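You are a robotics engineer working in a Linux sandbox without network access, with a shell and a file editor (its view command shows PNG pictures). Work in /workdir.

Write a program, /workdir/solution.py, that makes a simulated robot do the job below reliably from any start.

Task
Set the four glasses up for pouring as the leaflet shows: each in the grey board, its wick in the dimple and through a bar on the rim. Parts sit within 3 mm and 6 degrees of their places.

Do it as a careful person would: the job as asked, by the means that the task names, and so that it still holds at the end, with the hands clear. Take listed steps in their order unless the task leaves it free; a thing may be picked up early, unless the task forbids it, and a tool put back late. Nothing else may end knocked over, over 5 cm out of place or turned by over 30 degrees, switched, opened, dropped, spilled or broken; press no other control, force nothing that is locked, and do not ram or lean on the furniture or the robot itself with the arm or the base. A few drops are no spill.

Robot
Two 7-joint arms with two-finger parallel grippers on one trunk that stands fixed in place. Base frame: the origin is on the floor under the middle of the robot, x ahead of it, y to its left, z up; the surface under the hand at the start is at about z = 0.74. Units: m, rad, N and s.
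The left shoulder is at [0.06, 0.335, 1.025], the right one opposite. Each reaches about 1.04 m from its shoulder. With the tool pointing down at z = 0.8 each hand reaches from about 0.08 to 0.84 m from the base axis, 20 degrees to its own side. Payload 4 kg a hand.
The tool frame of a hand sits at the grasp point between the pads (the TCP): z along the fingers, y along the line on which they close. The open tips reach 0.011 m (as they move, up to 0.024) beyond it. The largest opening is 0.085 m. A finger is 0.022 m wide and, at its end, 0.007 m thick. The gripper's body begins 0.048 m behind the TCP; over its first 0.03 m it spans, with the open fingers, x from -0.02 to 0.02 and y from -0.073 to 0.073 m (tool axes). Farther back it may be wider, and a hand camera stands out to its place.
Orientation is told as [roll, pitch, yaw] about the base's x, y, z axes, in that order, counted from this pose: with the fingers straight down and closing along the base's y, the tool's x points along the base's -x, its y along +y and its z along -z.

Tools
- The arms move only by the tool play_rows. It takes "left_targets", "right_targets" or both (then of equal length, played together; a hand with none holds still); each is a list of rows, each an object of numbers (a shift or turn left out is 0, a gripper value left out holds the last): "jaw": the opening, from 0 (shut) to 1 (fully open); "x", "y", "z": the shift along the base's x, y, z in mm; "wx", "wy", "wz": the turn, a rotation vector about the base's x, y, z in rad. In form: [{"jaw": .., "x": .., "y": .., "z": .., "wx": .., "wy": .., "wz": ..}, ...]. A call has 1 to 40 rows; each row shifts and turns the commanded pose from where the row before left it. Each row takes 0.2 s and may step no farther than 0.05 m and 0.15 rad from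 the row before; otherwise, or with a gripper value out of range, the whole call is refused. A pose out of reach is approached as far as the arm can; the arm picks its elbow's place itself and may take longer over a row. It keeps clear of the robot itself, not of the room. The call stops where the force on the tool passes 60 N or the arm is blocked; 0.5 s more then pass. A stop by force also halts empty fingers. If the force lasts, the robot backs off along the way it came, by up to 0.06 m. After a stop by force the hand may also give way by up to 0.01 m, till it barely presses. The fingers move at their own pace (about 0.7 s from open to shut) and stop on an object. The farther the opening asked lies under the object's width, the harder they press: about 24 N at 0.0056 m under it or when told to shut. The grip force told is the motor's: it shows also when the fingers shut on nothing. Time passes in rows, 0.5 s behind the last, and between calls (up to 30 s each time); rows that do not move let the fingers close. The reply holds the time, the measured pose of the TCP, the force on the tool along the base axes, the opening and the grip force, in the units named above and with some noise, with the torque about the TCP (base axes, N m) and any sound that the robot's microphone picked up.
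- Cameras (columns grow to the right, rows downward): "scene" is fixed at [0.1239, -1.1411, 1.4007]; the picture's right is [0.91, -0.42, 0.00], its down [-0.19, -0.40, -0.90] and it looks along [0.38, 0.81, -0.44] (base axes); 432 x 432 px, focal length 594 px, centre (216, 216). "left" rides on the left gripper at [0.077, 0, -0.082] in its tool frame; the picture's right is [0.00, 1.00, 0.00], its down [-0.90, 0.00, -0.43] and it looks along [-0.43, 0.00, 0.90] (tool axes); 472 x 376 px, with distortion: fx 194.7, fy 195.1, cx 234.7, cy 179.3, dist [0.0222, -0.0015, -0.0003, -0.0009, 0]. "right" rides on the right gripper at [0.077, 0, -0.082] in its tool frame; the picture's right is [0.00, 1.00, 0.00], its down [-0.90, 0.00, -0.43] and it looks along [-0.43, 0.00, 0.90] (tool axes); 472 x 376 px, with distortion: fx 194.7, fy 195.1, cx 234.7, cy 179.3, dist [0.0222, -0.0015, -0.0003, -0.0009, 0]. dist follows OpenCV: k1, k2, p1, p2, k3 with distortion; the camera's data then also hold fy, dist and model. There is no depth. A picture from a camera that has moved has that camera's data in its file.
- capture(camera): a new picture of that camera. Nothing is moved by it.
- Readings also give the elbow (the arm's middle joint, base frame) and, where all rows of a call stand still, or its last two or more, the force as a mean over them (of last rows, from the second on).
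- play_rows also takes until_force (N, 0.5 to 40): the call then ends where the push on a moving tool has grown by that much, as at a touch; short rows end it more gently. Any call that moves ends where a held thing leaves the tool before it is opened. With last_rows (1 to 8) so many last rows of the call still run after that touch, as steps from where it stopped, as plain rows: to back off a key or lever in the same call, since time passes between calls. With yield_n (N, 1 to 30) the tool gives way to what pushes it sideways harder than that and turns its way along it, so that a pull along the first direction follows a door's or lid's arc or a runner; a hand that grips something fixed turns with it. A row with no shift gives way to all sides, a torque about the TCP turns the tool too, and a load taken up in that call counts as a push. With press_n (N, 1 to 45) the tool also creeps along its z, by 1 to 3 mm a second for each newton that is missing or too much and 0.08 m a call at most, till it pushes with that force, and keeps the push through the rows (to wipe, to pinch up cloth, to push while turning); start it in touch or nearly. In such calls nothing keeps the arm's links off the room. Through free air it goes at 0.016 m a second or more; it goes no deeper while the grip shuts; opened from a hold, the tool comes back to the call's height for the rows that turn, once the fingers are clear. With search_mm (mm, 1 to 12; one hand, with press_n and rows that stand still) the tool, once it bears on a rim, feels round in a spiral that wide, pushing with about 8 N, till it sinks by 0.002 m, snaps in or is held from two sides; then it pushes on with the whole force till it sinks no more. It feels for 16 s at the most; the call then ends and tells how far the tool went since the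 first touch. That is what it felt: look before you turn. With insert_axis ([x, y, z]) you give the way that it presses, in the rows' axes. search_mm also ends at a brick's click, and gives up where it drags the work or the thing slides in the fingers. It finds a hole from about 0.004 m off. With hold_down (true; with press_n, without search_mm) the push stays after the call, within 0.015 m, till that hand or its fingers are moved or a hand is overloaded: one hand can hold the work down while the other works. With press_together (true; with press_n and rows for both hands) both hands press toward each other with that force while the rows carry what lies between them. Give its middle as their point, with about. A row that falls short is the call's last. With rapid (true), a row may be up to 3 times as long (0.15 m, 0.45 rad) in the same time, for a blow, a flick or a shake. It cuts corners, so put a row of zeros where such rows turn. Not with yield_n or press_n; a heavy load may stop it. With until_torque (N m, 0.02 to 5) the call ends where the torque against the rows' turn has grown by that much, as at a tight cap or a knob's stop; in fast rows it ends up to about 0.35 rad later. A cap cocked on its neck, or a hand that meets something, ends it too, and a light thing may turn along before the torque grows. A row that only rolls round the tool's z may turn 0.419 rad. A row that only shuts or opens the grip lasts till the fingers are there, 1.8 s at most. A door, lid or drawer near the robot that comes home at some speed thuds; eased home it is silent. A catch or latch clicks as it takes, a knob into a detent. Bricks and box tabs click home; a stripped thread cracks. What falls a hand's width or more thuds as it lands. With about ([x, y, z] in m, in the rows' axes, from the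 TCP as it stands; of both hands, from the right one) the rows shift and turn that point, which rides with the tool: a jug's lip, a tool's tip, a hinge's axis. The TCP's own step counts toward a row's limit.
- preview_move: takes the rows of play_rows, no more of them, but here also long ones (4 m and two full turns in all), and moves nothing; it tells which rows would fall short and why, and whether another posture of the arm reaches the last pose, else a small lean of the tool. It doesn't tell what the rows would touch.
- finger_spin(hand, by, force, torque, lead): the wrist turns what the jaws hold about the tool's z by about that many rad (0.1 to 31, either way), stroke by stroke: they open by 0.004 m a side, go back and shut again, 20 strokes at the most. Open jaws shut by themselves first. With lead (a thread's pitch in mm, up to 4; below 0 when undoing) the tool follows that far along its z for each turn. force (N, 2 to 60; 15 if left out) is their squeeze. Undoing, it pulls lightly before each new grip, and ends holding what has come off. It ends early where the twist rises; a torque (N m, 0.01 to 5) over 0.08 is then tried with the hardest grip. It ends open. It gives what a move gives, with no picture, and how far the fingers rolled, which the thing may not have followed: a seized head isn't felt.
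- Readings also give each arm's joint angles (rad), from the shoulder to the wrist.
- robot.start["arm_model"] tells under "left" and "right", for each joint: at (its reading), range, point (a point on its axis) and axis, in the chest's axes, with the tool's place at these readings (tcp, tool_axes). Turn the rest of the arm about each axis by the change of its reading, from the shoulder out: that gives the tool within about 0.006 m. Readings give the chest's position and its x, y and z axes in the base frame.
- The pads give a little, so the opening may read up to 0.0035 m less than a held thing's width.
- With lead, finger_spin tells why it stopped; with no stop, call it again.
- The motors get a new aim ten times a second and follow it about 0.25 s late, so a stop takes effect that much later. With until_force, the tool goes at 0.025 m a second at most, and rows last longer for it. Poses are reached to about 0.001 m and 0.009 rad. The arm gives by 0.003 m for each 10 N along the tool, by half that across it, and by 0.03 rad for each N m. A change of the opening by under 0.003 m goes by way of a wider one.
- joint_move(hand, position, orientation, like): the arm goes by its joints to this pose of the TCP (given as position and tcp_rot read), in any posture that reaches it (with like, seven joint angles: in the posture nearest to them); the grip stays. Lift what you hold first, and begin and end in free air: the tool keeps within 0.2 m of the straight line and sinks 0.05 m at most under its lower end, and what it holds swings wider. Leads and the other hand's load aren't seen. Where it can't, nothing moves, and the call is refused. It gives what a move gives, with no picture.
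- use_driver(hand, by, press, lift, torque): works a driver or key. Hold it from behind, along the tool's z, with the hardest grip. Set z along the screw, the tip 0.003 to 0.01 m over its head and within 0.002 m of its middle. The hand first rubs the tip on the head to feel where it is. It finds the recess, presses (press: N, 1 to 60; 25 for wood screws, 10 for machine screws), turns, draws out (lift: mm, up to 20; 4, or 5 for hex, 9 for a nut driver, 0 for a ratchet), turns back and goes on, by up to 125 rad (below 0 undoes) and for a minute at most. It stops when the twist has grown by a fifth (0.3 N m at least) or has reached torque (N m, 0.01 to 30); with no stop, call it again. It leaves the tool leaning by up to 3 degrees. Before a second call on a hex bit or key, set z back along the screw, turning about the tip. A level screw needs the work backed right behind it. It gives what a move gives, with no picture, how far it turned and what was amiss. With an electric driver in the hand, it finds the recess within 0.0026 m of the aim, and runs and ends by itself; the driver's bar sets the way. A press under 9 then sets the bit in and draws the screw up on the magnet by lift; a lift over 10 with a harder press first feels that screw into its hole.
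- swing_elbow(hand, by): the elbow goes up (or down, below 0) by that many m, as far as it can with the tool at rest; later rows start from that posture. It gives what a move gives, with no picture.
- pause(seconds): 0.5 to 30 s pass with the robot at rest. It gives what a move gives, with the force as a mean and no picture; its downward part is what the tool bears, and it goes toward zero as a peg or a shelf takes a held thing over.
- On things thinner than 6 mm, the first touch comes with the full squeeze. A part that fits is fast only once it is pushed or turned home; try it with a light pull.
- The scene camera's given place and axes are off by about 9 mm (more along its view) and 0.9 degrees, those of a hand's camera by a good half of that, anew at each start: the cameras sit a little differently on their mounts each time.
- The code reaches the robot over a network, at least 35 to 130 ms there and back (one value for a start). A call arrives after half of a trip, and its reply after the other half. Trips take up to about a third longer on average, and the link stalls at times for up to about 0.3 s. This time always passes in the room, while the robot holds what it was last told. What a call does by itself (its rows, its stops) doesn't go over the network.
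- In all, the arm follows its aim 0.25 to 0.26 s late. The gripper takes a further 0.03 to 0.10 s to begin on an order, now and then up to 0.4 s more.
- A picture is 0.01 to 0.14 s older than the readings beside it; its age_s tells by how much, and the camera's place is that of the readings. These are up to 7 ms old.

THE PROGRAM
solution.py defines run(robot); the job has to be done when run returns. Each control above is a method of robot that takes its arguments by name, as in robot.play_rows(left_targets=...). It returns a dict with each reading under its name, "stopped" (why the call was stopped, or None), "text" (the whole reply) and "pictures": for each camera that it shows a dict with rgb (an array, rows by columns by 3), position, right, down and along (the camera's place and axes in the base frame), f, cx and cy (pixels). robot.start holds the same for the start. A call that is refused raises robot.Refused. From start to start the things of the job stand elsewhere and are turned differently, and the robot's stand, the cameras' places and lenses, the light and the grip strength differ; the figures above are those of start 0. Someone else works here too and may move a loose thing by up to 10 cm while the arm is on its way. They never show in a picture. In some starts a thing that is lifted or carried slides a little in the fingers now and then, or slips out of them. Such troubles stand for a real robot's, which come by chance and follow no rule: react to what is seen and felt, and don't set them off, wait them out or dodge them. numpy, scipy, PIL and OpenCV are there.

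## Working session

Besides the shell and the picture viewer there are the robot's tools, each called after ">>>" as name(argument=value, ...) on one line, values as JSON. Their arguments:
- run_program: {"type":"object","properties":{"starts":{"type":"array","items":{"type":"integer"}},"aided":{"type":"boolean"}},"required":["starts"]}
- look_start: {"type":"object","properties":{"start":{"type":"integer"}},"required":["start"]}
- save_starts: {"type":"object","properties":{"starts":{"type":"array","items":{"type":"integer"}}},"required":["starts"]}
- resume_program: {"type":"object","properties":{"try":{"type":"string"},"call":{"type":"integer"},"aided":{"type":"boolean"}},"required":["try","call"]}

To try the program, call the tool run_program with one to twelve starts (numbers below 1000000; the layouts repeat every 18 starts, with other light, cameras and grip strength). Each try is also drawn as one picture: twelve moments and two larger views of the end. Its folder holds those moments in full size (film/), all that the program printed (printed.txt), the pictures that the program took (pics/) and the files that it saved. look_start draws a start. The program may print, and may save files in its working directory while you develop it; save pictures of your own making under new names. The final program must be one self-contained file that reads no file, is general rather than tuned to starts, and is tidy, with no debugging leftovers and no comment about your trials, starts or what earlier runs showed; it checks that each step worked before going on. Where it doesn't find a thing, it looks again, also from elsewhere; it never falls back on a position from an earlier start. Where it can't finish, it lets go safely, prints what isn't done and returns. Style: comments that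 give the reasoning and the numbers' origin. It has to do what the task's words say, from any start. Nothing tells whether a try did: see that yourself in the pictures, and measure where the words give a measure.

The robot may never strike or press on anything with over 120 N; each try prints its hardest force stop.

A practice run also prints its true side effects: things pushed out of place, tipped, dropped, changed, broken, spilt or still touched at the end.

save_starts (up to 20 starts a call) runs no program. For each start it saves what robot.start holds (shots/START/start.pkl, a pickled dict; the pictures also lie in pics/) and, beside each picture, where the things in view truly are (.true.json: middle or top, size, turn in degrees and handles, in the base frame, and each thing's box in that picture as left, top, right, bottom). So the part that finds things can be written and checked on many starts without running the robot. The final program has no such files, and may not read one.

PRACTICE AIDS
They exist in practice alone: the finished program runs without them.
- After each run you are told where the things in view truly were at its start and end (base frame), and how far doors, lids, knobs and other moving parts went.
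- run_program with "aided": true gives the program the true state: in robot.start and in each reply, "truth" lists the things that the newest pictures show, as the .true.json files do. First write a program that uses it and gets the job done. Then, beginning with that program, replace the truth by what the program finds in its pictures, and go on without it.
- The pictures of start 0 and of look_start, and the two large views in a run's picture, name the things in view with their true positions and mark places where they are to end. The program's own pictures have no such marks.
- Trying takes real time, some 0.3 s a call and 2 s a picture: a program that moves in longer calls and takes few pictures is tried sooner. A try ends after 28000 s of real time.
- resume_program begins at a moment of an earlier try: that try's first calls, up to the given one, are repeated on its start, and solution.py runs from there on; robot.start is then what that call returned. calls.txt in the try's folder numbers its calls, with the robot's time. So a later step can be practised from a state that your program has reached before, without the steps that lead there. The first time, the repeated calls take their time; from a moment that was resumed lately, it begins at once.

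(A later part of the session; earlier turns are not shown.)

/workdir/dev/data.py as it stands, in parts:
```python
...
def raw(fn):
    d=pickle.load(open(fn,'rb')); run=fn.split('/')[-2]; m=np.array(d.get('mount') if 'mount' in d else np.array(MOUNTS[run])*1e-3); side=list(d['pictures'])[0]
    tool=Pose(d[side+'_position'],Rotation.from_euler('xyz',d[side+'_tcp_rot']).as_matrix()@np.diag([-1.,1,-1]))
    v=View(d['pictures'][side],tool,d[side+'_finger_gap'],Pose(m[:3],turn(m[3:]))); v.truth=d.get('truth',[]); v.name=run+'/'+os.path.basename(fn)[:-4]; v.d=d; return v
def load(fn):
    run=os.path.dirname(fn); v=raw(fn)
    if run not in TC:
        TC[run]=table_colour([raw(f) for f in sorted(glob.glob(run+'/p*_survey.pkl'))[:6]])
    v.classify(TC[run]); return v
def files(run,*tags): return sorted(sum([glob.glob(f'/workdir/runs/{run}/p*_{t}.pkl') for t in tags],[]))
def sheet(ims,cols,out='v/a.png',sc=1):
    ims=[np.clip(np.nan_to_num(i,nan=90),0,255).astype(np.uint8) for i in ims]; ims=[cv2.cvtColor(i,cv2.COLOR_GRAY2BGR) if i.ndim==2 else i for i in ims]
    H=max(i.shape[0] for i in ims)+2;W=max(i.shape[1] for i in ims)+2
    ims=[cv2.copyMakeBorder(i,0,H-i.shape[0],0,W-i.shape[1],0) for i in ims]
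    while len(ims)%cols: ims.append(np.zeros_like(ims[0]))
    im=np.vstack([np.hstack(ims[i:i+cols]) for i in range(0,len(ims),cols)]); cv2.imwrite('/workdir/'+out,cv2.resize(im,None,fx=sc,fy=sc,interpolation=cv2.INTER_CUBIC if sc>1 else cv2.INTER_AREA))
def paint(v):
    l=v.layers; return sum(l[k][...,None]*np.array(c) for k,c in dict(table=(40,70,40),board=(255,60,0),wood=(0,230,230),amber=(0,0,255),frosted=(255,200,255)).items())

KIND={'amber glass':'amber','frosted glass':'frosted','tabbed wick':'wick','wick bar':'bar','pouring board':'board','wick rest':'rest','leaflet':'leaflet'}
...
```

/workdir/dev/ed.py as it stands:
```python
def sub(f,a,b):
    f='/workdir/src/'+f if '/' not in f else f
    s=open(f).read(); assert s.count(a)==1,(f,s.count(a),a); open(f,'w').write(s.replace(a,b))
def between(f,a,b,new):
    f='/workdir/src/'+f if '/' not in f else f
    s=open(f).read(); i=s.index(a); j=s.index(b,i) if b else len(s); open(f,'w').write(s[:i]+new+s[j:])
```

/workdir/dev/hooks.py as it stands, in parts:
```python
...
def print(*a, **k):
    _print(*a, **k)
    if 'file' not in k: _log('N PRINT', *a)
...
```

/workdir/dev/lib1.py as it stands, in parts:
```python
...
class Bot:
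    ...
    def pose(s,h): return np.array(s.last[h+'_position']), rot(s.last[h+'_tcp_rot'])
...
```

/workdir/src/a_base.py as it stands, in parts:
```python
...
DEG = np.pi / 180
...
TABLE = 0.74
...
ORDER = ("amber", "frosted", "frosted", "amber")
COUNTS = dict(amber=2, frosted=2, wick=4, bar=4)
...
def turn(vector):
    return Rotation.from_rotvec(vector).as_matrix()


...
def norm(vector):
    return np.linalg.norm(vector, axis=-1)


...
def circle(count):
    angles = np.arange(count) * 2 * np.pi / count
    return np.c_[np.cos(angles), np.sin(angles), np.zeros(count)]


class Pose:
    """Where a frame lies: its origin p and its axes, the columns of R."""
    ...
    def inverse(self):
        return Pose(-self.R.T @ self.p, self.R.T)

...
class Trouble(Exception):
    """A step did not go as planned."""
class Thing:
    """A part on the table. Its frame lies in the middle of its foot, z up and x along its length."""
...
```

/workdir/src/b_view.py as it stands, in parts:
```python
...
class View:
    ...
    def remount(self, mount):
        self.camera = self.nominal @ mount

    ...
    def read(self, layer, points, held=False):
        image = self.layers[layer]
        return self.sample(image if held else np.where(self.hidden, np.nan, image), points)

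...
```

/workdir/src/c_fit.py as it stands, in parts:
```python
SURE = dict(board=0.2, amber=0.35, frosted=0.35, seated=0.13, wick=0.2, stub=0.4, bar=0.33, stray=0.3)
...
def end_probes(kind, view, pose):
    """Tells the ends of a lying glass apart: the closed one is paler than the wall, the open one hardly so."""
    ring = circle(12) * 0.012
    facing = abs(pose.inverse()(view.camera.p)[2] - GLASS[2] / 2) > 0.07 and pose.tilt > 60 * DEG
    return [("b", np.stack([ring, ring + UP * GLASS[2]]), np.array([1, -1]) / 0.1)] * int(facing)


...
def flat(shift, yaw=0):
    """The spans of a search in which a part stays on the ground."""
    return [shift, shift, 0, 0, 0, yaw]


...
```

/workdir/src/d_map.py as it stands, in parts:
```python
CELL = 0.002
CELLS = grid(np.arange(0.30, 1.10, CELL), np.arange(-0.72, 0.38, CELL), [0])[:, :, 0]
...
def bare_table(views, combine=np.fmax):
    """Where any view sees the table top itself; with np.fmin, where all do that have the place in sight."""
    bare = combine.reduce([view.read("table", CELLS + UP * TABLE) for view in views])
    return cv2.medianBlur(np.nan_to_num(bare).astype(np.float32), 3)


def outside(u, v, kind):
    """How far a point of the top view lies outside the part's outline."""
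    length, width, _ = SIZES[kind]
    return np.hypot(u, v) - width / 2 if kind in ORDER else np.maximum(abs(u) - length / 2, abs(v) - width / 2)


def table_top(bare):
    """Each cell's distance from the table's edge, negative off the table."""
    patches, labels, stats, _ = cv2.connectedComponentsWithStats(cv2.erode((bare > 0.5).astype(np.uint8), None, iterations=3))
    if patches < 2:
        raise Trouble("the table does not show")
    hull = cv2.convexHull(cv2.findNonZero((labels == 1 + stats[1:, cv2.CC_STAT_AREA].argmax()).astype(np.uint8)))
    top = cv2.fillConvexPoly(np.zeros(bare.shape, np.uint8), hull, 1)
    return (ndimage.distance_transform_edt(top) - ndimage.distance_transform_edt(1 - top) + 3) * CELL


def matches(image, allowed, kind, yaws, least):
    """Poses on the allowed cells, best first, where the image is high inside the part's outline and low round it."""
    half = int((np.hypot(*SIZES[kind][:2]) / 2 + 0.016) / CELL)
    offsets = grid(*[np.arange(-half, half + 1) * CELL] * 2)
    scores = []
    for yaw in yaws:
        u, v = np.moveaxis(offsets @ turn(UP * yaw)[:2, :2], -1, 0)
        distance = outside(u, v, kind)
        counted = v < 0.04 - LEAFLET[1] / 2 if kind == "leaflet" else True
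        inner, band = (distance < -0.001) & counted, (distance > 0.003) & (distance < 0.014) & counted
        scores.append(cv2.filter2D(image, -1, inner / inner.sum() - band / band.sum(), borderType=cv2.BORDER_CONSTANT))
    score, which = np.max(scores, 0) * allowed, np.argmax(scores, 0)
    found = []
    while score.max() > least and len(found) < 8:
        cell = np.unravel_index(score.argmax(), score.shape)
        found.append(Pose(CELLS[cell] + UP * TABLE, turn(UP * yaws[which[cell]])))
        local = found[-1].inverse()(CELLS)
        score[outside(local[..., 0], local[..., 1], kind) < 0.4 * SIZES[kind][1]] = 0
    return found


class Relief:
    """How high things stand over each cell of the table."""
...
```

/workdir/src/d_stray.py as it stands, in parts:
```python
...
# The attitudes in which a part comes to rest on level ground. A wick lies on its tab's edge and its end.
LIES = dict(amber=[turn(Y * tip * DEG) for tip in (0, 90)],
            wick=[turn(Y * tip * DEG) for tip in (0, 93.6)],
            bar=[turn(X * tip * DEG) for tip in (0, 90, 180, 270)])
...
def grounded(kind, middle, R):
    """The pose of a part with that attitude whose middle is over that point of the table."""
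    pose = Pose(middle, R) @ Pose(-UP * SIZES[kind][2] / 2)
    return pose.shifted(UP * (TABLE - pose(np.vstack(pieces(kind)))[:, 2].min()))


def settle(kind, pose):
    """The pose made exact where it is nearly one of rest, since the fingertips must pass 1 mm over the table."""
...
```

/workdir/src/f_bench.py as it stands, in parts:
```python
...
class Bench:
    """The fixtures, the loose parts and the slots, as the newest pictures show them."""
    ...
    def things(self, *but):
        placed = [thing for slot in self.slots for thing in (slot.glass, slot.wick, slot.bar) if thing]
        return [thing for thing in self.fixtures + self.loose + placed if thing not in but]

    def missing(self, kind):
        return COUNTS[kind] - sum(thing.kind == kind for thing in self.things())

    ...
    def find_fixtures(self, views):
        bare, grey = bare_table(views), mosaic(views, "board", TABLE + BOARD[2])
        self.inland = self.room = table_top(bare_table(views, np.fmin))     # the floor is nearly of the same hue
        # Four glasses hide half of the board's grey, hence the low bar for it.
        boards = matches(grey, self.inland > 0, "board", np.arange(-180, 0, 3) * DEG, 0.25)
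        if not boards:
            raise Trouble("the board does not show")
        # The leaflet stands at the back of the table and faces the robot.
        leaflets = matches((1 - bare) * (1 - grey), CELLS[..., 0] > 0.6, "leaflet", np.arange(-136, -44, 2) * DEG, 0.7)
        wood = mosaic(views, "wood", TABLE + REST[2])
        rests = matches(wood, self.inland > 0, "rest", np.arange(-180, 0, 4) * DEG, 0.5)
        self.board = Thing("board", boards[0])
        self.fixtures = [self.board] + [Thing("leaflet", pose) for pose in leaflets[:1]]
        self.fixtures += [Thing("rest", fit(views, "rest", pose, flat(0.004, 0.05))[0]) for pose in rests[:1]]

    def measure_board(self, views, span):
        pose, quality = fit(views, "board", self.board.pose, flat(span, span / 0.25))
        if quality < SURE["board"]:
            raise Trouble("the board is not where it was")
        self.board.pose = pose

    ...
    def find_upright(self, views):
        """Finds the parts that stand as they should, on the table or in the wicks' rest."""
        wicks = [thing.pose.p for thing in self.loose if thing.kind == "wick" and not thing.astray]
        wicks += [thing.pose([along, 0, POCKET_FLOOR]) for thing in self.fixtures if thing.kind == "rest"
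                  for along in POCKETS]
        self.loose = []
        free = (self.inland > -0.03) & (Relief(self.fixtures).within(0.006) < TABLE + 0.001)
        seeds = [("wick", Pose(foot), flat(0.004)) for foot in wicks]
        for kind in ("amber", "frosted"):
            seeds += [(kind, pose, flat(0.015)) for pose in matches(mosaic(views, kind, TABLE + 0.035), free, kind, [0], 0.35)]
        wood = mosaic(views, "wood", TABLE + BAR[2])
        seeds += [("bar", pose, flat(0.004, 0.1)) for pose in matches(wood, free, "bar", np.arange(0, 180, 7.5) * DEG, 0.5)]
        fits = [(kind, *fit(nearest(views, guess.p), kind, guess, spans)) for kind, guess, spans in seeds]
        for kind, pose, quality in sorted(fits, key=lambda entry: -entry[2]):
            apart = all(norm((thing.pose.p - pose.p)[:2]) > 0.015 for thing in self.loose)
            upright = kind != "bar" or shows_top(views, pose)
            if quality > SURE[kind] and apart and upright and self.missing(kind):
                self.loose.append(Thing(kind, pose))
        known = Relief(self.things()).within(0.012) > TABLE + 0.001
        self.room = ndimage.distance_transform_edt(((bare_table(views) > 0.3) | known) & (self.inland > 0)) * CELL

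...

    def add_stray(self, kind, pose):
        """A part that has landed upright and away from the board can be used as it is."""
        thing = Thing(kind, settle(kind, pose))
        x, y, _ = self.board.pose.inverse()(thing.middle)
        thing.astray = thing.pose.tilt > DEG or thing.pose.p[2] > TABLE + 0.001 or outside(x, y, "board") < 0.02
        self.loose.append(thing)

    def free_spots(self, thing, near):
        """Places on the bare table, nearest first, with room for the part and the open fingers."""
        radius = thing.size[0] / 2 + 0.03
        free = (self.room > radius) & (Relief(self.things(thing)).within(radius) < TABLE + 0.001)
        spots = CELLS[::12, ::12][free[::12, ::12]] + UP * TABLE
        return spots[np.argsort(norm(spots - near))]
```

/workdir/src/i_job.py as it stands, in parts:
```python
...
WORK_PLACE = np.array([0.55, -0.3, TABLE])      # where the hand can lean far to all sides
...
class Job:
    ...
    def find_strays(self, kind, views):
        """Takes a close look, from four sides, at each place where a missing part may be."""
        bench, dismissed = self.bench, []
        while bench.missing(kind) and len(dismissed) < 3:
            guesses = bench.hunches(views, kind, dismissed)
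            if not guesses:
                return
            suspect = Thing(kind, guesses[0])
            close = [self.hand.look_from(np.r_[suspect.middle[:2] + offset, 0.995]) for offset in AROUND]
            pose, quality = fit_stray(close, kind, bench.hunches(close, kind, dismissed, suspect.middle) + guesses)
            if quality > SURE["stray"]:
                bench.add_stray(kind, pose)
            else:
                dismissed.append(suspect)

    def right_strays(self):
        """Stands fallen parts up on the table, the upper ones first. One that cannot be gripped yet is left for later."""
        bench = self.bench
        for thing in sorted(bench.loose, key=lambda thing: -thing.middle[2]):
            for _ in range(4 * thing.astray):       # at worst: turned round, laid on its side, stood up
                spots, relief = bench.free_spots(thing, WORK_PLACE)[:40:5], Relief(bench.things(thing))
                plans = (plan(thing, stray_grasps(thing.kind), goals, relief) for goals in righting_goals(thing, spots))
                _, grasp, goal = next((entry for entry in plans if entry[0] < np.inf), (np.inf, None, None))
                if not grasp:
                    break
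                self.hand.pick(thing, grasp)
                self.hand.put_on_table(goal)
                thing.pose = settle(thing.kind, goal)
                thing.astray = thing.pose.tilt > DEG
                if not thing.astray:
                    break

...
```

```bash
cd /workdir; sed -n 150,166p runs/021_start16/log.txt | grep "^N" | cut -c1-140; sed -n 290,306p runs/021_start16/log.txt | grep "^N" | cut -c1-140; export OMP_NUM_THREADS=1; cat > /tmp/t.py <<'E'
exec(open('dev/data.py').read())
vs=[load(f) for f in files('021_start16','survey')[6:12]]
sheet([v.rgb[...,::-1] for v in vs[:2]+vs[5:]]+[paint(v) for v in vs[:2]+vs[5:]],3)
E
python3 /tmp/t.py
```

```text
N find_upright wick [ 544.  -301.5  748. ] tilt 0 d=0.4 q=0.53 err [0.  0.5 0.5] ttilt 0
N find_upright wick [ 529.9 -341.3  748. ] tilt 0 d=0.3 q=0.54 err [-0.1  0.7  0.5] ttilt 0
N find_upright wick [ 558.  -261.9  748. ] tilt 0 d=0.8 q=0.48 err [-1.   1.1  0.5] ttilt 0
N find_upright wick [ 572.2 -223.   748. ] tilt 0 d=0.5 q=0.43 err [-0.8  0.   0.5] ttilt 0
N find_upright wick [ 529.9 -341.3  748. ] tilt 0 d=0.4 q=0.54 err [-0.1  0.7  0.5] ttilt 0
N find_upright wick [ 544.  -301.5  748. ] tilt 0 d=0.4 q=0.53 err [0.  0.5 0.5] ttilt 0
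N find_upright wick [ 558.  -261.9  748. ] tilt 0 d=0.4 q=0.48 err [-1.   1.1  0.5] ttilt 0
N find_upright wick [ 572.2 -222.9  748. ] tilt 0 d=0.5 q=0.43 err [-0.8  0.1  0.5] ttilt 0
N find_upright amber [605.2 103.4 740. ] tilt 0 d=4.7 q=0.59 err [ 0.2 -0.6  0. ] ttilt 0
N find_upright amber [ 565.8 -116.7  740. ] tilt 0 d=7.8 q=0.24 err [0.8 2.3 4. ] ttilt 90
N find_upright frosted [563.8   5.5 740. ] tilt 0 d=12.5 q=0.20 err [0.8 0.5 5. ] ttilt 90
N find_upright frosted [ 515.5 -438.6  740. ] tilt 0 d=15.8 q=0.19 err [ 0.5 -4.6  4. ] ttilt 90
N find_upright frosted [984.8 225.5 740. ] tilt 0 d=10.6 q=0.13 err [421.8 220.5   5. ] ttilt 90
N find_upright frosted [837.4 228.6 740. ] tilt 0 d=13.7 q=0.22 err [274.4 223.6   5. ] ttilt 90
N find_upright bar [ 777.9 -238.1  740. ] tilt 0 d=0.1 q=0.71 err [-1.1  0.9  0.5] ttilt 0 dyaw 0.9
N hunches amber 16 [ 562.  -119.2  768.3]
N find_upright wick [ 559.  -262.4  748. ] tilt 0 d=0.6 q=0.48 err [0.  0.6 0.5] ttilt 0
N find_upright wick [ 573.2 -222.6  748. ] tilt 0 d=0.5 q=0.44 err [0.2 0.4 0.5] ttilt 0
N find_upright amber [730.  70. 740.] tilt 0 d=0.0 q=0.49 err [-1. -1.  0.] ttilt 0
N find_upright amber [605.5 103.4 740. ] tilt 0 d=6.6 q=0.59 err [ 0.5 -0.6  0. ] ttilt 0
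N find_upright frosted [515.1  95.6 740. ] tilt 0 d=1.1 q=0.28 err [ 0.1 -0.4  0. ] ttilt 180
N find_upright frosted [ 515.3 -436.7  740. ] tilt 0 d=12.7 q=0.24 err [ 0.3 -2.7  4. ] ttilt 90
N find_upright frosted [1001.4 -563.   740. ] tilt 0 d=3.0 q=0.19 err [ 486.4 -129.     4. ] ttilt 90
N find_upright frosted [984.5 226.  740. ] tilt 0 d=22.4 q=0.14 err [469.5 130.    0. ] ttilt 180
N find_upright frosted [416.7  25.6 740. ] tilt 0 d=18.5 q=0.08 err [-98.3 -70.4   0. ] ttilt 180
N find_upright frosted [ 432.5 -149.3  740. ] tilt 0 d=1.4 q=0.09 err [ -82.5 -245.3    0. ] ttilt 180
N find_upright frosted [848.2 226.3 740. ] tilt 0 d=20.2 q=0.28 err [333.2 130.3   0. ] ttilt 180
N find_upright frosted [432.  -19.4 740. ] tilt 0 d=5.7 q=0.07 err [ -83.  -115.4    0. ] ttilt 180
N find_upright bar [ 778.3 -238.   740. ] tilt 0 d=0.3 q=0.71 err [-0.7  1.   0.5] ttilt 0 dyaw 0.9
N find_upright bar [ 598.3 -477.9  740. ] tilt 0 d=0.3 q=0.71 err [0.3 1.1 0.5] ttilt 0 dyaw 0.7
N find_upright bar [ 839.6 -490.6  740. ] tilt 0 d=0.7 q=0.71 err [-1.4  0.4  0.5] ttilt 0 dyaw -1.2
N find_upright bar [ 748.4 -410.3  740. ] tilt 0 d=0.5 q=0.71 err [-0.6  0.7  0.5] ttilt 0 dyaw 0.6
N hunches frosted 16 [ 513.6 -436.4  762.7]
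```

View /workdir/v/a.png

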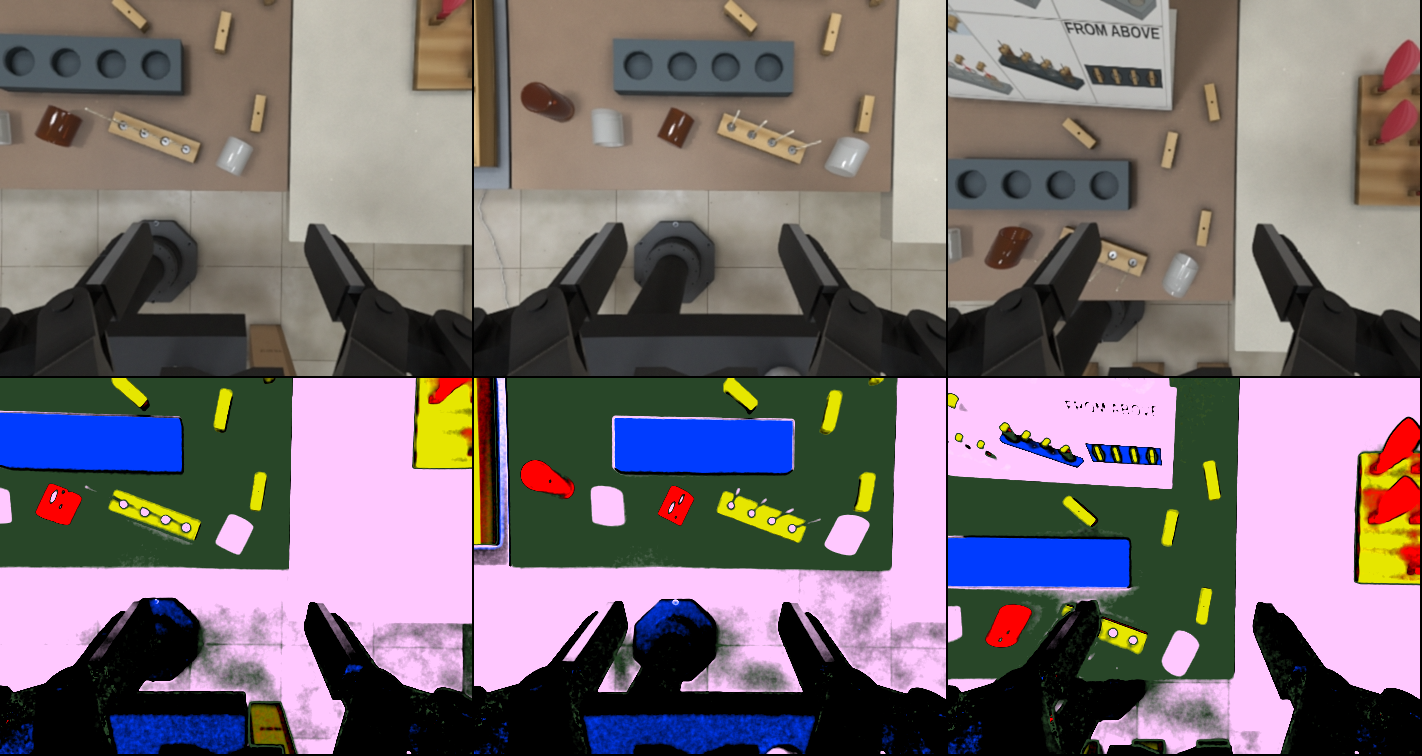

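```bash
cd /workdir; export OMP_NUM_THREADS=1; python3 - <<'E'
exec(open('dev/ed.py').read())
between('d_map.py','def table_top(','def matches(','''def table_top(views):
    """Each cell's distance from the table's edge, negative off the table."""
    patches, labels, stats, _ = cv2.connectedComponentsWithStats((bare_table(views) > 0.5).astype(np.uint8))
    # The floor is of nearly the same hue and may pass for the table in one view, but not in all.
    largest = labels == 1 + stats[1:, cv2.CC_STAT_AREA].argmax() if patches > 1 else False
    cells = cv2.findNonZero(cv2.erode((largest & (bare_table(views, np.fmin) > 0.5)).astype(np.uint8), None, iterations=5))
    if cells is None:
        raise Trouble("the table does not show")
    top = cv2.fillConvexPoly(np.zeros(labels.shape, np.uint8), cv2.convexHull(cells), 1)
    return (ndimage.distance_transform_edt(top) - ndimage.distance_transform_edt(1 - top) + 5) * CELL


''')
sub('f_bench.py','table_top(bare_table(views, np.fmin))     # the floor is nearly of the same hue','table_top(views)')
sub('f_bench.py','free = (self.inland > -0.03) &','free = (self.inland > -0.004) &')
sub('c_fit.py','''    """Tells the ends of a lying glass apart: the closed one is paler than the wall, the open one hardly so."""
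    ring = circle(12) * 0.012
''','''    """Tells the ends of a lying glass apart: an amber one's closed end looks paler, a frosted one's open end."""
    ring, contrast = circle(12) * 0.012, 0.1 if kind == "amber" else -0.1
''')
sub('c_fit.py','np.array([1, -1]) / 0.1)] * int(facing)','np.array([1, -1]) / contrast)] * int(facing)')
sub('d_stray.py','for tip in (0, 90)]','for tip in (0, 90, 180)]')
between('f_bench.py','    def add_stray','    def free_spots','''    def add_stray(self, kind, pose, views):
        """A part that has landed upright on the table and away from the board can be used as it is."""
        thing = Thing(kind, settle(kind, pose))
        standing = thing.pose.tilt < DEG and thing.pose.p[2] < TABLE + 0.001
        if standing and kind in ORDER and fit(views, kind, thing.pose, flat(0.002))[1] < SURE[kind]:
            thing.pose, standing = grounded(kind, thing.middle, LIES[kind][2]), False       # no rim shows on top
        x, y, _ = self.board.pose.inverse()(thing.middle)
        thing.astray = not standing or outside(x, y, "board") < 0.02
        self.loose.append(thing)

''')
sub('i_job.py','bench.add_stray(kind, pose)','bench.add_stray(kind, pose, close)')
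sub('i_job.py','''                spots, relief = bench.free_spots(thing, WORK_PLACE)[:40:5], Relief(bench.things(thing))
''','''                # Where it lies, no grasp may be able to right it, so it always goes somewhere else.
                spots = [spot for spot in bench.free_spots(thing, WORK_PLACE) if norm(spot - thing.middle) > 0.06][:40:5]
                relief = Relief(bench.things(thing))
''')
E
cat > dev/tinv.py <<'E'
exec(open('dev/data.py').read())
for f in ('e_arm','f_bench','g_plan'): exec(compile(open(f'src/{f}.py').read(),f,'exec'),G)
_f=fit; Q={}
def fit(views,kind,guess,spans,**k):
    p,q=_f(views,kind,guess,spans,**k)
    if kind in COUNTS:
        m=Thing(kind,p).middle; ok=any(KIND.get(t['name'])==kind and t['tilt']<3 and norm(t['centre']-m)<.004 for t in TR); Q.setdefault((kind,ok),[]).append(round(q,2))
    return p,q
runs=[os.path.basename(d) for d in sorted(glob.glob('runs/0*')) if d[5:8] in ('008','009','015','017','018','020','021')]
for run,k in ([(r,0) for r in runs]+[('021_start16',1),('021_start14',1),('021_start14',2),('018_start4',1),('020_start11',1)])[int(sys.argv[1])::2]:
    vs=[load(f) for f in files(run,'survey')[6*k:6*k+6]]; m=raw(files(run,'refind')[0]).d['mount']
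    for v in vs: v.remount(Pose(m[:3],turn(m[3:])))
    TR=sum([v.truth for v in vs],[]); tb=[t for t in TR if t['name']=='pouring board'][0]['centre']
    b=Bench(); b.find_fixtures(vs); b.measure_board(vs,.01); b.find_upright(vs); P=CELLS[b.inland>0]-tb
    print(run,k,f"x {P[:,0].min()*1e3:.0f}..{P[:,0].max()*1e3:.0f} y {P[:,1].min()*1e3:.0f}..{P[:,1].max()*1e3:.0f}",[b.missing(k) for k in COUNTS],len(b.fixtures))
for key in sorted(Q): print(key,len(Q[key]),sorted(Q[key],reverse=not key[1])[:6])
E
python3 dev/tinv.py 0 > /tmp/a & python3 dev/tinv.py 1 > /tmp/b; wait; cat /tmp/a /tmp/b
```

```text
008_start2 0 x -230..432 y -368..370 [0, 0, 0, 0] 3
009_start10 0 x -228..348 y -370..368 [0, 0, 0, 0] 3
009_start14 0 x -226..364 y -370..370 [0, 0, 0, 0] 3
009_start24 0 x -228..330 y -370..370 [0, 0, 0, 0] 3
009_start5 0 x -226..440 y -370..368 [0, 0, 0, 0] 3
009_start8 0 x -226..386 y -370..370 [0, 0, 0, 0] 3
015_start10 0 x -228..348 y -370..368 [0, 0, 0, 0] 3
015_start6 0 x -228..324 y -370..368 [0, 0, 0, 0] 3
017_start0 0 x -228..352 y -370..368 [0, 0, 0, 0] 3
017_start2 0 x -228..430 y -368..370 [0, 0, 0, 0] 3
018_start4 0 x -226..432 y -370..368 [0, 0, 0, 0] 3
018_start7 0 x -226..386 y -370..370 [0, 0, 0, 0] 3
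020_start13 0 x -226..432 y -368..368 [0, 0, 0, 0] 3
021_start14 0 x -226..364 y -370..368 [0, 0, 0, 0] 3
021_start16 1 x -228..352 y -368..368 [1, 2, 0, 0] 3
021_start14 2 x -228..334 y -370..370 [0, 1, 0, 0] 3
020_start11 1 x -230..316 y -368..370 [1, 1, 0, 0] 3
('amber', False) 1 [np.float64(0.24)]
('amber', True) 32 [np.float64(0.39), np.float64(0.4), np.float64(0.4), np.float64(0.41), np.float64(0.42), np.float64(0.49)]
('bar', True) 68 [np.float64(0.62), np.float64(0.63), np.float64(0.64), np.float64(0.65), np.float64(0.65), np.float64(0.66)]
('frosted', False) 44 [np.float64(0.42), np.float64(0.26), np.float64(0.23), np.float64(0.22), np.float64(0.22), np.float64(0.22)]
('frosted', True) 29 [np.float64(0.42), np.float64(0.44), np.float64(0.44), np.float64(0.45), np.float64(0.47), np.float64(0.47)]
('wick', True) 68 [np.float64(0.35), np.float64(0.39), np.float64(0.42), np.float64(0.42), np.float64(0.42), np.float64(0.43)]
008_start6 0 x -228..320 y -370..368 [0, 0, 0, 0] 3
009_start12 0 x -226..370 y -370..370 [0, 0, 0, 0] 3
009_start17 0 x -228..392 y -368..370 [0, 0, 0, 0] 3
009_start3 0 x -228..374 y -370..370 [0, 0, 0, 0] 3
009_start7 0 x -226..384 y -370..368 [0, 0, 0, 0] 3
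009_start9 0 x -226..444 y -370..370 [0, 0, 0, 0] 3
015_start12 0 x -226..368 y -370..370 [0, 0, 0, 0] 3
015_start8 0 x -226..388 y -370..370 [0, 0, 0, 0] 3
017_start1 0 x -226..436 y -370..368 [0, 0, 0, 0] 3
017_start3 0 x -228..372 y -370..370 [0, 0, 0, 0] 3
018_start5 0 x -226..438 y -370..370 [0, 0, 0, 0] 3
020_start11 0 x -228..332 y -370..370 [0, 0, 0, 0] 3
020_start9 0 x -226..442 y -370..370 [0, 0, 0, 0] 3
021_start16 0 x -228..370 y -368..368 [0, 0, 0, 0] 3
021_start14 1 x -226..402 y -370..370 [1, 2, 0, 0] 3
018_start4 1 x -228..414 y -370..368 [0, 0, 0, 1] 3
('amber', False) 1 [np.float64(0.28)]
('amber', True) 31 [np.float64(0.45), np.float64(0.5), np.float64(0.51), np.float64(0.52), np.float64(0.52), np.float64(0.52)]
('bar', True) 63 [np.float64(0.65), np.float64(0.65), np.float64(0.65), np.float64(0.65), np.float64(0.66), np.float64(0.66)]
('frosted', False) 33 [np.float64(0.26), np.float64(0.25), np.float64(0.24), np.float64(0.24), np.float64(0.21), np.float64(0.21)]
('frosted', True) 30 [np.float64(0.44), np.float64(0.46), np.float64(0.46), np.float64(0.46), np.float64(0.46), np.float64(0.46)]
('wick', True) 64 [np.float64(0.36), np.float64(0.36), np.float64(0.37), np.float64(0.38), np.float64(0.41), np.float64(0.43)]
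```

```bash
cd /workdir && ls && wc -l src/* && cat build.sh && cat dev/hooks.py
```

```text
__pycache__
build.sh
dev
dump.py
old
pics
runs
shots
solution.py
src
start0
v
  154 src/a_base.py
   85 src/b_view.py
  198 src/c_fit.py
   89 src/d_map.py
   77 src/d_stray.py
  136 src/e_arm.py
  139 src/f_bench.py
  111 src/g_plan.py
  165 src/h_hand.py
  210 src/i_job.py
 1364 total
#!/bin/bash
# build.sh [dev [python line]]
cd /workdir; cat src/*.py > solution.py
[ "$1" = dev ] && cat dev/hooks.py >> solution.py && echo "$2" >> solution.py
python3 -m py_compile solution.py && wc -l solution.py


# ---- development hooks ----
import pickle as _pk, time as _t
np.set_printoptions(precision=1, suppress=True, linewidth=200)
_S = dict(n=0, truth=[], tag='x', log=None, last={})
_KIND = {'amber glass': 'amber', 'frosted glass': 'frosted', 'tabbed wick': 'wick', 'wick bar': 'bar', 'pouring board': 'board', 'wick rest': 'rest', 'leaflet': 'leaflet'}
def _log(*a):
    if _S['log'] is None: _S['log'] = open('log.txt', 'w')
    print(*a, file=_S['log'], flush=True)
def _held(o):
    j = _S.get('job'); j = j and j.hand
    if not (j and j.held and o.get('truth')): return ''
    mid = (Pose(o['right_position'], Rotation.from_euler('xyz', o['right_tcp_rot']).as_matrix() @ np.diag([-1., 1, -1])) @ j.in_hand)(UP * j.held.size[2] / 2)
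    ts = [t for t in o['truth'] if _KIND.get(t['name']) == j.held.kind]
    if not ts: return ''
    t = min(ts, key=lambda t: norm(t['centre'] - mid))
    return f"HELD {j.held.kind} {(t['centre'] - mid) * 1e3} tilt {t['tilt']}"
_init = Job.__init__
def _init2(self, robot): _init(self, robot); _S['job'] = self
Job.__init__ = _init2
class _Robot:
    def __init__(s, r): s.r = r; s.start = r.start; s.Refused = r.Refused; s.o = r.start; s.calls = 0
    def __getattr__(s, name):
        def call(**k):
            import sys
            o = getattr(s.r, name)(**k); s.calls += 1
            if name == 'capture':
                fr = sys._getframe(1); arm = fr.f_locals.get('self'); fr = fr.f_back
                while fr.f_code.co_name in ('look_from', '<listcomp>', 'look', '<genexpr>'): fr = fr.f_back
                _S['n'] += 1; _S['truth'] = o.get('truth', [])
                d = {**s.o, **o, 'mount': np.r_[arm.mount.p, Rotation.from_matrix(arm.mount.R).as_rotvec()]}; d.pop('arm_model', None)
                _pk.dump(d, open(f"p{_S['n']:03d}_{fr.f_code.co_name}.pkl", 'wb'))
                _log(f" pic {_S['n']} {fr.f_code.co_name} call {s.calls}")
            else:
                s.o = o
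                if name != 'pause':
                    n = len(k.get('right_targets', []))
                    R = Rotation.from_euler('xyz', o['right_tcp_rot']).as_matrix() @ np.diag([-1., 1, -1])
                    _log(f"   #{s.calls} {name[:5]} n={n} t={o['time']} {np.array(o['right_position'])*1e3} {angles(R)/DEG} gap={o['right_finger_gap']*1e3:.1f} F={o['right_contact_force']} J={np.array(o['right_joint angles'])}", (o['stopped'] or '')[:60], 'cmd', np.sum([[r.get(a, 0) for a in 'xyz'] for r in k.get('right_targets', [{}])], 0), _held(o))
            return o
        return call
_fit = fit
def fit(views, kind, guess, spans, **k):
    import sys
    pose, q = _fit(views, kind, guess, spans, **k)
    if _S.get('quiet'): return pose, q
    fr = sys._getframe(1)
    while fr.f_code.co_name[0] == '<': fr = fr.f_back
    ts = [t for t in _S['truth'] if _KIND.get(t['name']) == kind]; e = ''
    if ts:
        mid = pose(UP * SIZES[kind][2] / 2); t = min(ts, key=lambda t: norm(t['centre'] - mid))
        e = f"err {(mid - t['centre'])*1e3} ttilt {t['tilt']}" + (f" dyaw {wrap(pose.yaw/DEG-t['yaw'],180):.1f}" if kind in ('bar', 'board') else '')
    _log(f"N {fr.f_code.co_name} {kind} {pose.p*1e3} tilt {pose.tilt/DEG:.0f} d={norm(pose.p-guess.p)*1e3:.1f} q={q:.2f}", e)
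    return pose, q
def _wrap(cls, name, text):
    f = getattr(cls, name)
    def g(s, *a, **k):
        r = f(s, *a, **k); _log('N', name, text(s, r, *a)); return r
    setattr(cls, name, g)
_wrap(Hand, 'touch_down', lambda s, r, *a: f'{s.held.kind} {r*1e3:.1f}')
_wrap(Arm, 'rub', lambda s, r, *a: f'{a} {s.tool.p*1e3}')
_pick = Hand.pick
def _pick2(s, thing, grasp):
    _log('N plan', thing.kind, thing.pose.p * 1e3, angles((thing.pose @ grasp.tool).R) / DEG, grasp.width); return _pick(s, thing, grasp)
Hand.pick = _pick2
_print = print
def print(*a, **k):
    _print(*a, **k)
    if 'file' not in k: _log('N PRINT', *a)
_run = run
def run(robot):
    t = _t.process_time()
    try: _run(_Robot(robot))
    finally: _log('cpu', _t.process_time() - t)
_fs = fit_stray
def fit_stray(views, kind, guesses):
    _S['quiet'] = True
    try: pose, q = _fs(views, kind, guesses)
    finally: _S['quiet'] = False
    if pose is not None:
        t = Thing(kind, settle(kind, pose)); ts = [u for u in _S['truth'] if _KIND.get(u['name']) == kind]; e = ''
        if ts:
            u = min(ts, key=lambda u: norm(u['centre'] - t.middle)); e = f"err {(t.middle - u['centre'])*1e3} ttilt {u['tilt']}"
        _log(f"N stray {kind} {t.middle*1e3} tilt {pose.tilt/DEG:.0f}->{t.pose.tilt/DEG:.0f} z {np.round(pose.R[:,2]*10)} q={q:.2f}", e)
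    else: _log('N stray', kind, 'no guesses')
    return pose, q
_wrap(Bench, 'hunches', lambda s, r, *a: f"{a[1]} {len(r)} {Thing(a[1], r[0]).middle*1e3 if r else ''}")
_put = Hand.put_on_table
def _put2(s, goal):
    _log('N put', s.held.kind, goal.p * 1e3, f'tilt {goal.tilt/DEG:.0f}', angles((goal @ s.in_hand.inverse()).R) / DEG); return _put(s, goal)
Hand.put_on_table = _put2
# deliberate drops, to practise the recovery
DROPS = {}
_carry = Hand.carry
def _carry2(s, pose):
    k = 'glass' if s.held.kind in ORDER else s.held.kind
    n = _S.setdefault('carries', {}); n[k] = n.get(k, 0) + 1
    if n[k] in DROPS.get(k, ()) and s.arm.robot.start['time'] == 0:
        rng = np.random.default_rng(int(s.arm.robot.start['pictures']['right']['rgb'].sum()) + n[k])
        share = min(1, rng.uniform(0.1, 1.25)); goal = between(s.arm.tool, pose @ s.in_hand.inverse(), share)
        if share == 1 and k != 'glass': goal = goal.shifted([0.014 + rng.normal(0, .006), rng.choice([-.04, .04]) + rng.normal(0, .008), 0])
        a = angles(goal.R)
        if k == 'glass': a[1] += rng.choice([0, 45]) * DEG; goal = Pose(goal.p, attitude(*a))
        if k == 'bar': a[2] += rng.choice([0, 1]) * 25 * DEG; goal = Pose(goal.p, attitude(*a))
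        if k == 'wick': a[1] += rng.uniform(-20, 20) * DEG; goal = Pose(goal.p, attitude(*a))
        try: s.travel(goal)
        except Trouble: pass
        _log('N DROP', s.held.kind, share, s.foot * 1e3)
        r = s.arm.robot; r.play_rows(right_targets=[dict(jaw=min(1, s.arm.gap / FULL_GAP + .25))]); s.arm.rest(); s.arm.shift(UP * .06); s.arm.grip(0)
        _log('N DROPPED at call', r.calls); s.check_hold()
    return _carry(s, pose)
Hand.carry = _carry2
_survey = Job.survey
def _survey2(s, count): return _survey(s, count + (s.arm.robot.start['time'] > 0))
Job.survey = _survey2

# scatter scenario: drop several parts at once, then recover
SCATTER = None
_fill = Job.fill_slots
def _fill2(s):
    if not SCATTER: return _fill(s)
    if _S.get('scattered') or s.arm.robot.start['time'] > 0:
        if any(s.bench.missing(k) for k in COUNTS) or any(t.astray for t in s.bench.loose): raise Trouble('strays left')
        return
    _S['scattered'] = True; h, b = s.hand, s.bench
    rng = np.random.default_rng(int(s.arm.robot.start['pictures']['right']['rgb'].sum()))
    for kind, where, tip in SCATTER:
        try:
            parts = [t for t in b.loose if t.kind == kind and not t.astray and not hasattr(t, 'done')]
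            if where == 'board': p = b.board.pose([rng.uniform(-.15, .15), rng.uniform(-.05, .05), 0])
            else:
                spots = b.free_spots(Thing('amber', Pose()), np.array([.62, rng.uniform(-.45, .05), TABLE]))[:12]; p = spots[rng.integers(len(spots))]
            if where == 'lay':
                goals = [grounded(kind, p, turn(UP * rng.uniform(0, 7)) @ turn(Y * np.pi / 2) @ turn(UP * sp)) for _ in range(3) for sp in np.arange(12) * np.pi / 6]
                plans = [(*plan(part, [g for g in stray_grasps(kind) if angles(g.tool.R)[1] > 0], goals, Relief(b.things(part))), part) for part in parts]
                cost, grasp, goal, part = min(plans, key=lambda e: e[0])
                if not grasp: raise Trouble('no lay plan')
                h.pick(part, grasp); h.put_on_table(goal); part.done = True; _log('N DROP lay', kind, goal.R[:, 2] * 10); continue
            goals = all_round(Pose(p + UP * .05))
            plans = [(*plan(part, grasps(kind), goals, Relief(b.things(part))), part) for part in parts]
            cost, grasp, goal, part = min(plans, key=lambda e: e[0]); h.pick(part, grasp)
            tool = goal @ h.in_hand.inverse(); a = angles(tool.R); a[0] += rng.uniform(-.5, .5)
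            if kind == 'bar': a[2] += tip * DEG
            else: a[1] += tip * DEG
            try: h.travel(Pose(tool.p, attitude(*a)))
            except Trouble: pass
            _log('N DROP', kind, where, tip, h.foot * 1e3)
            s.arm.robot.play_rows(right_targets=[dict(jaw=min(1, s.arm.gap / FULL_GAP + .3))]); s.arm.rest(); s.arm.shift(UP * .06)
            part.pose = Pose(p); part.done = True; h.held = None
        except Trouble as e: _log('N scatter trouble', e); h.let_go()
    _log('N DROPPED at call', s.arm.robot.calls); raise Trouble('scattered')
Job.fill_slots = _fill2
```

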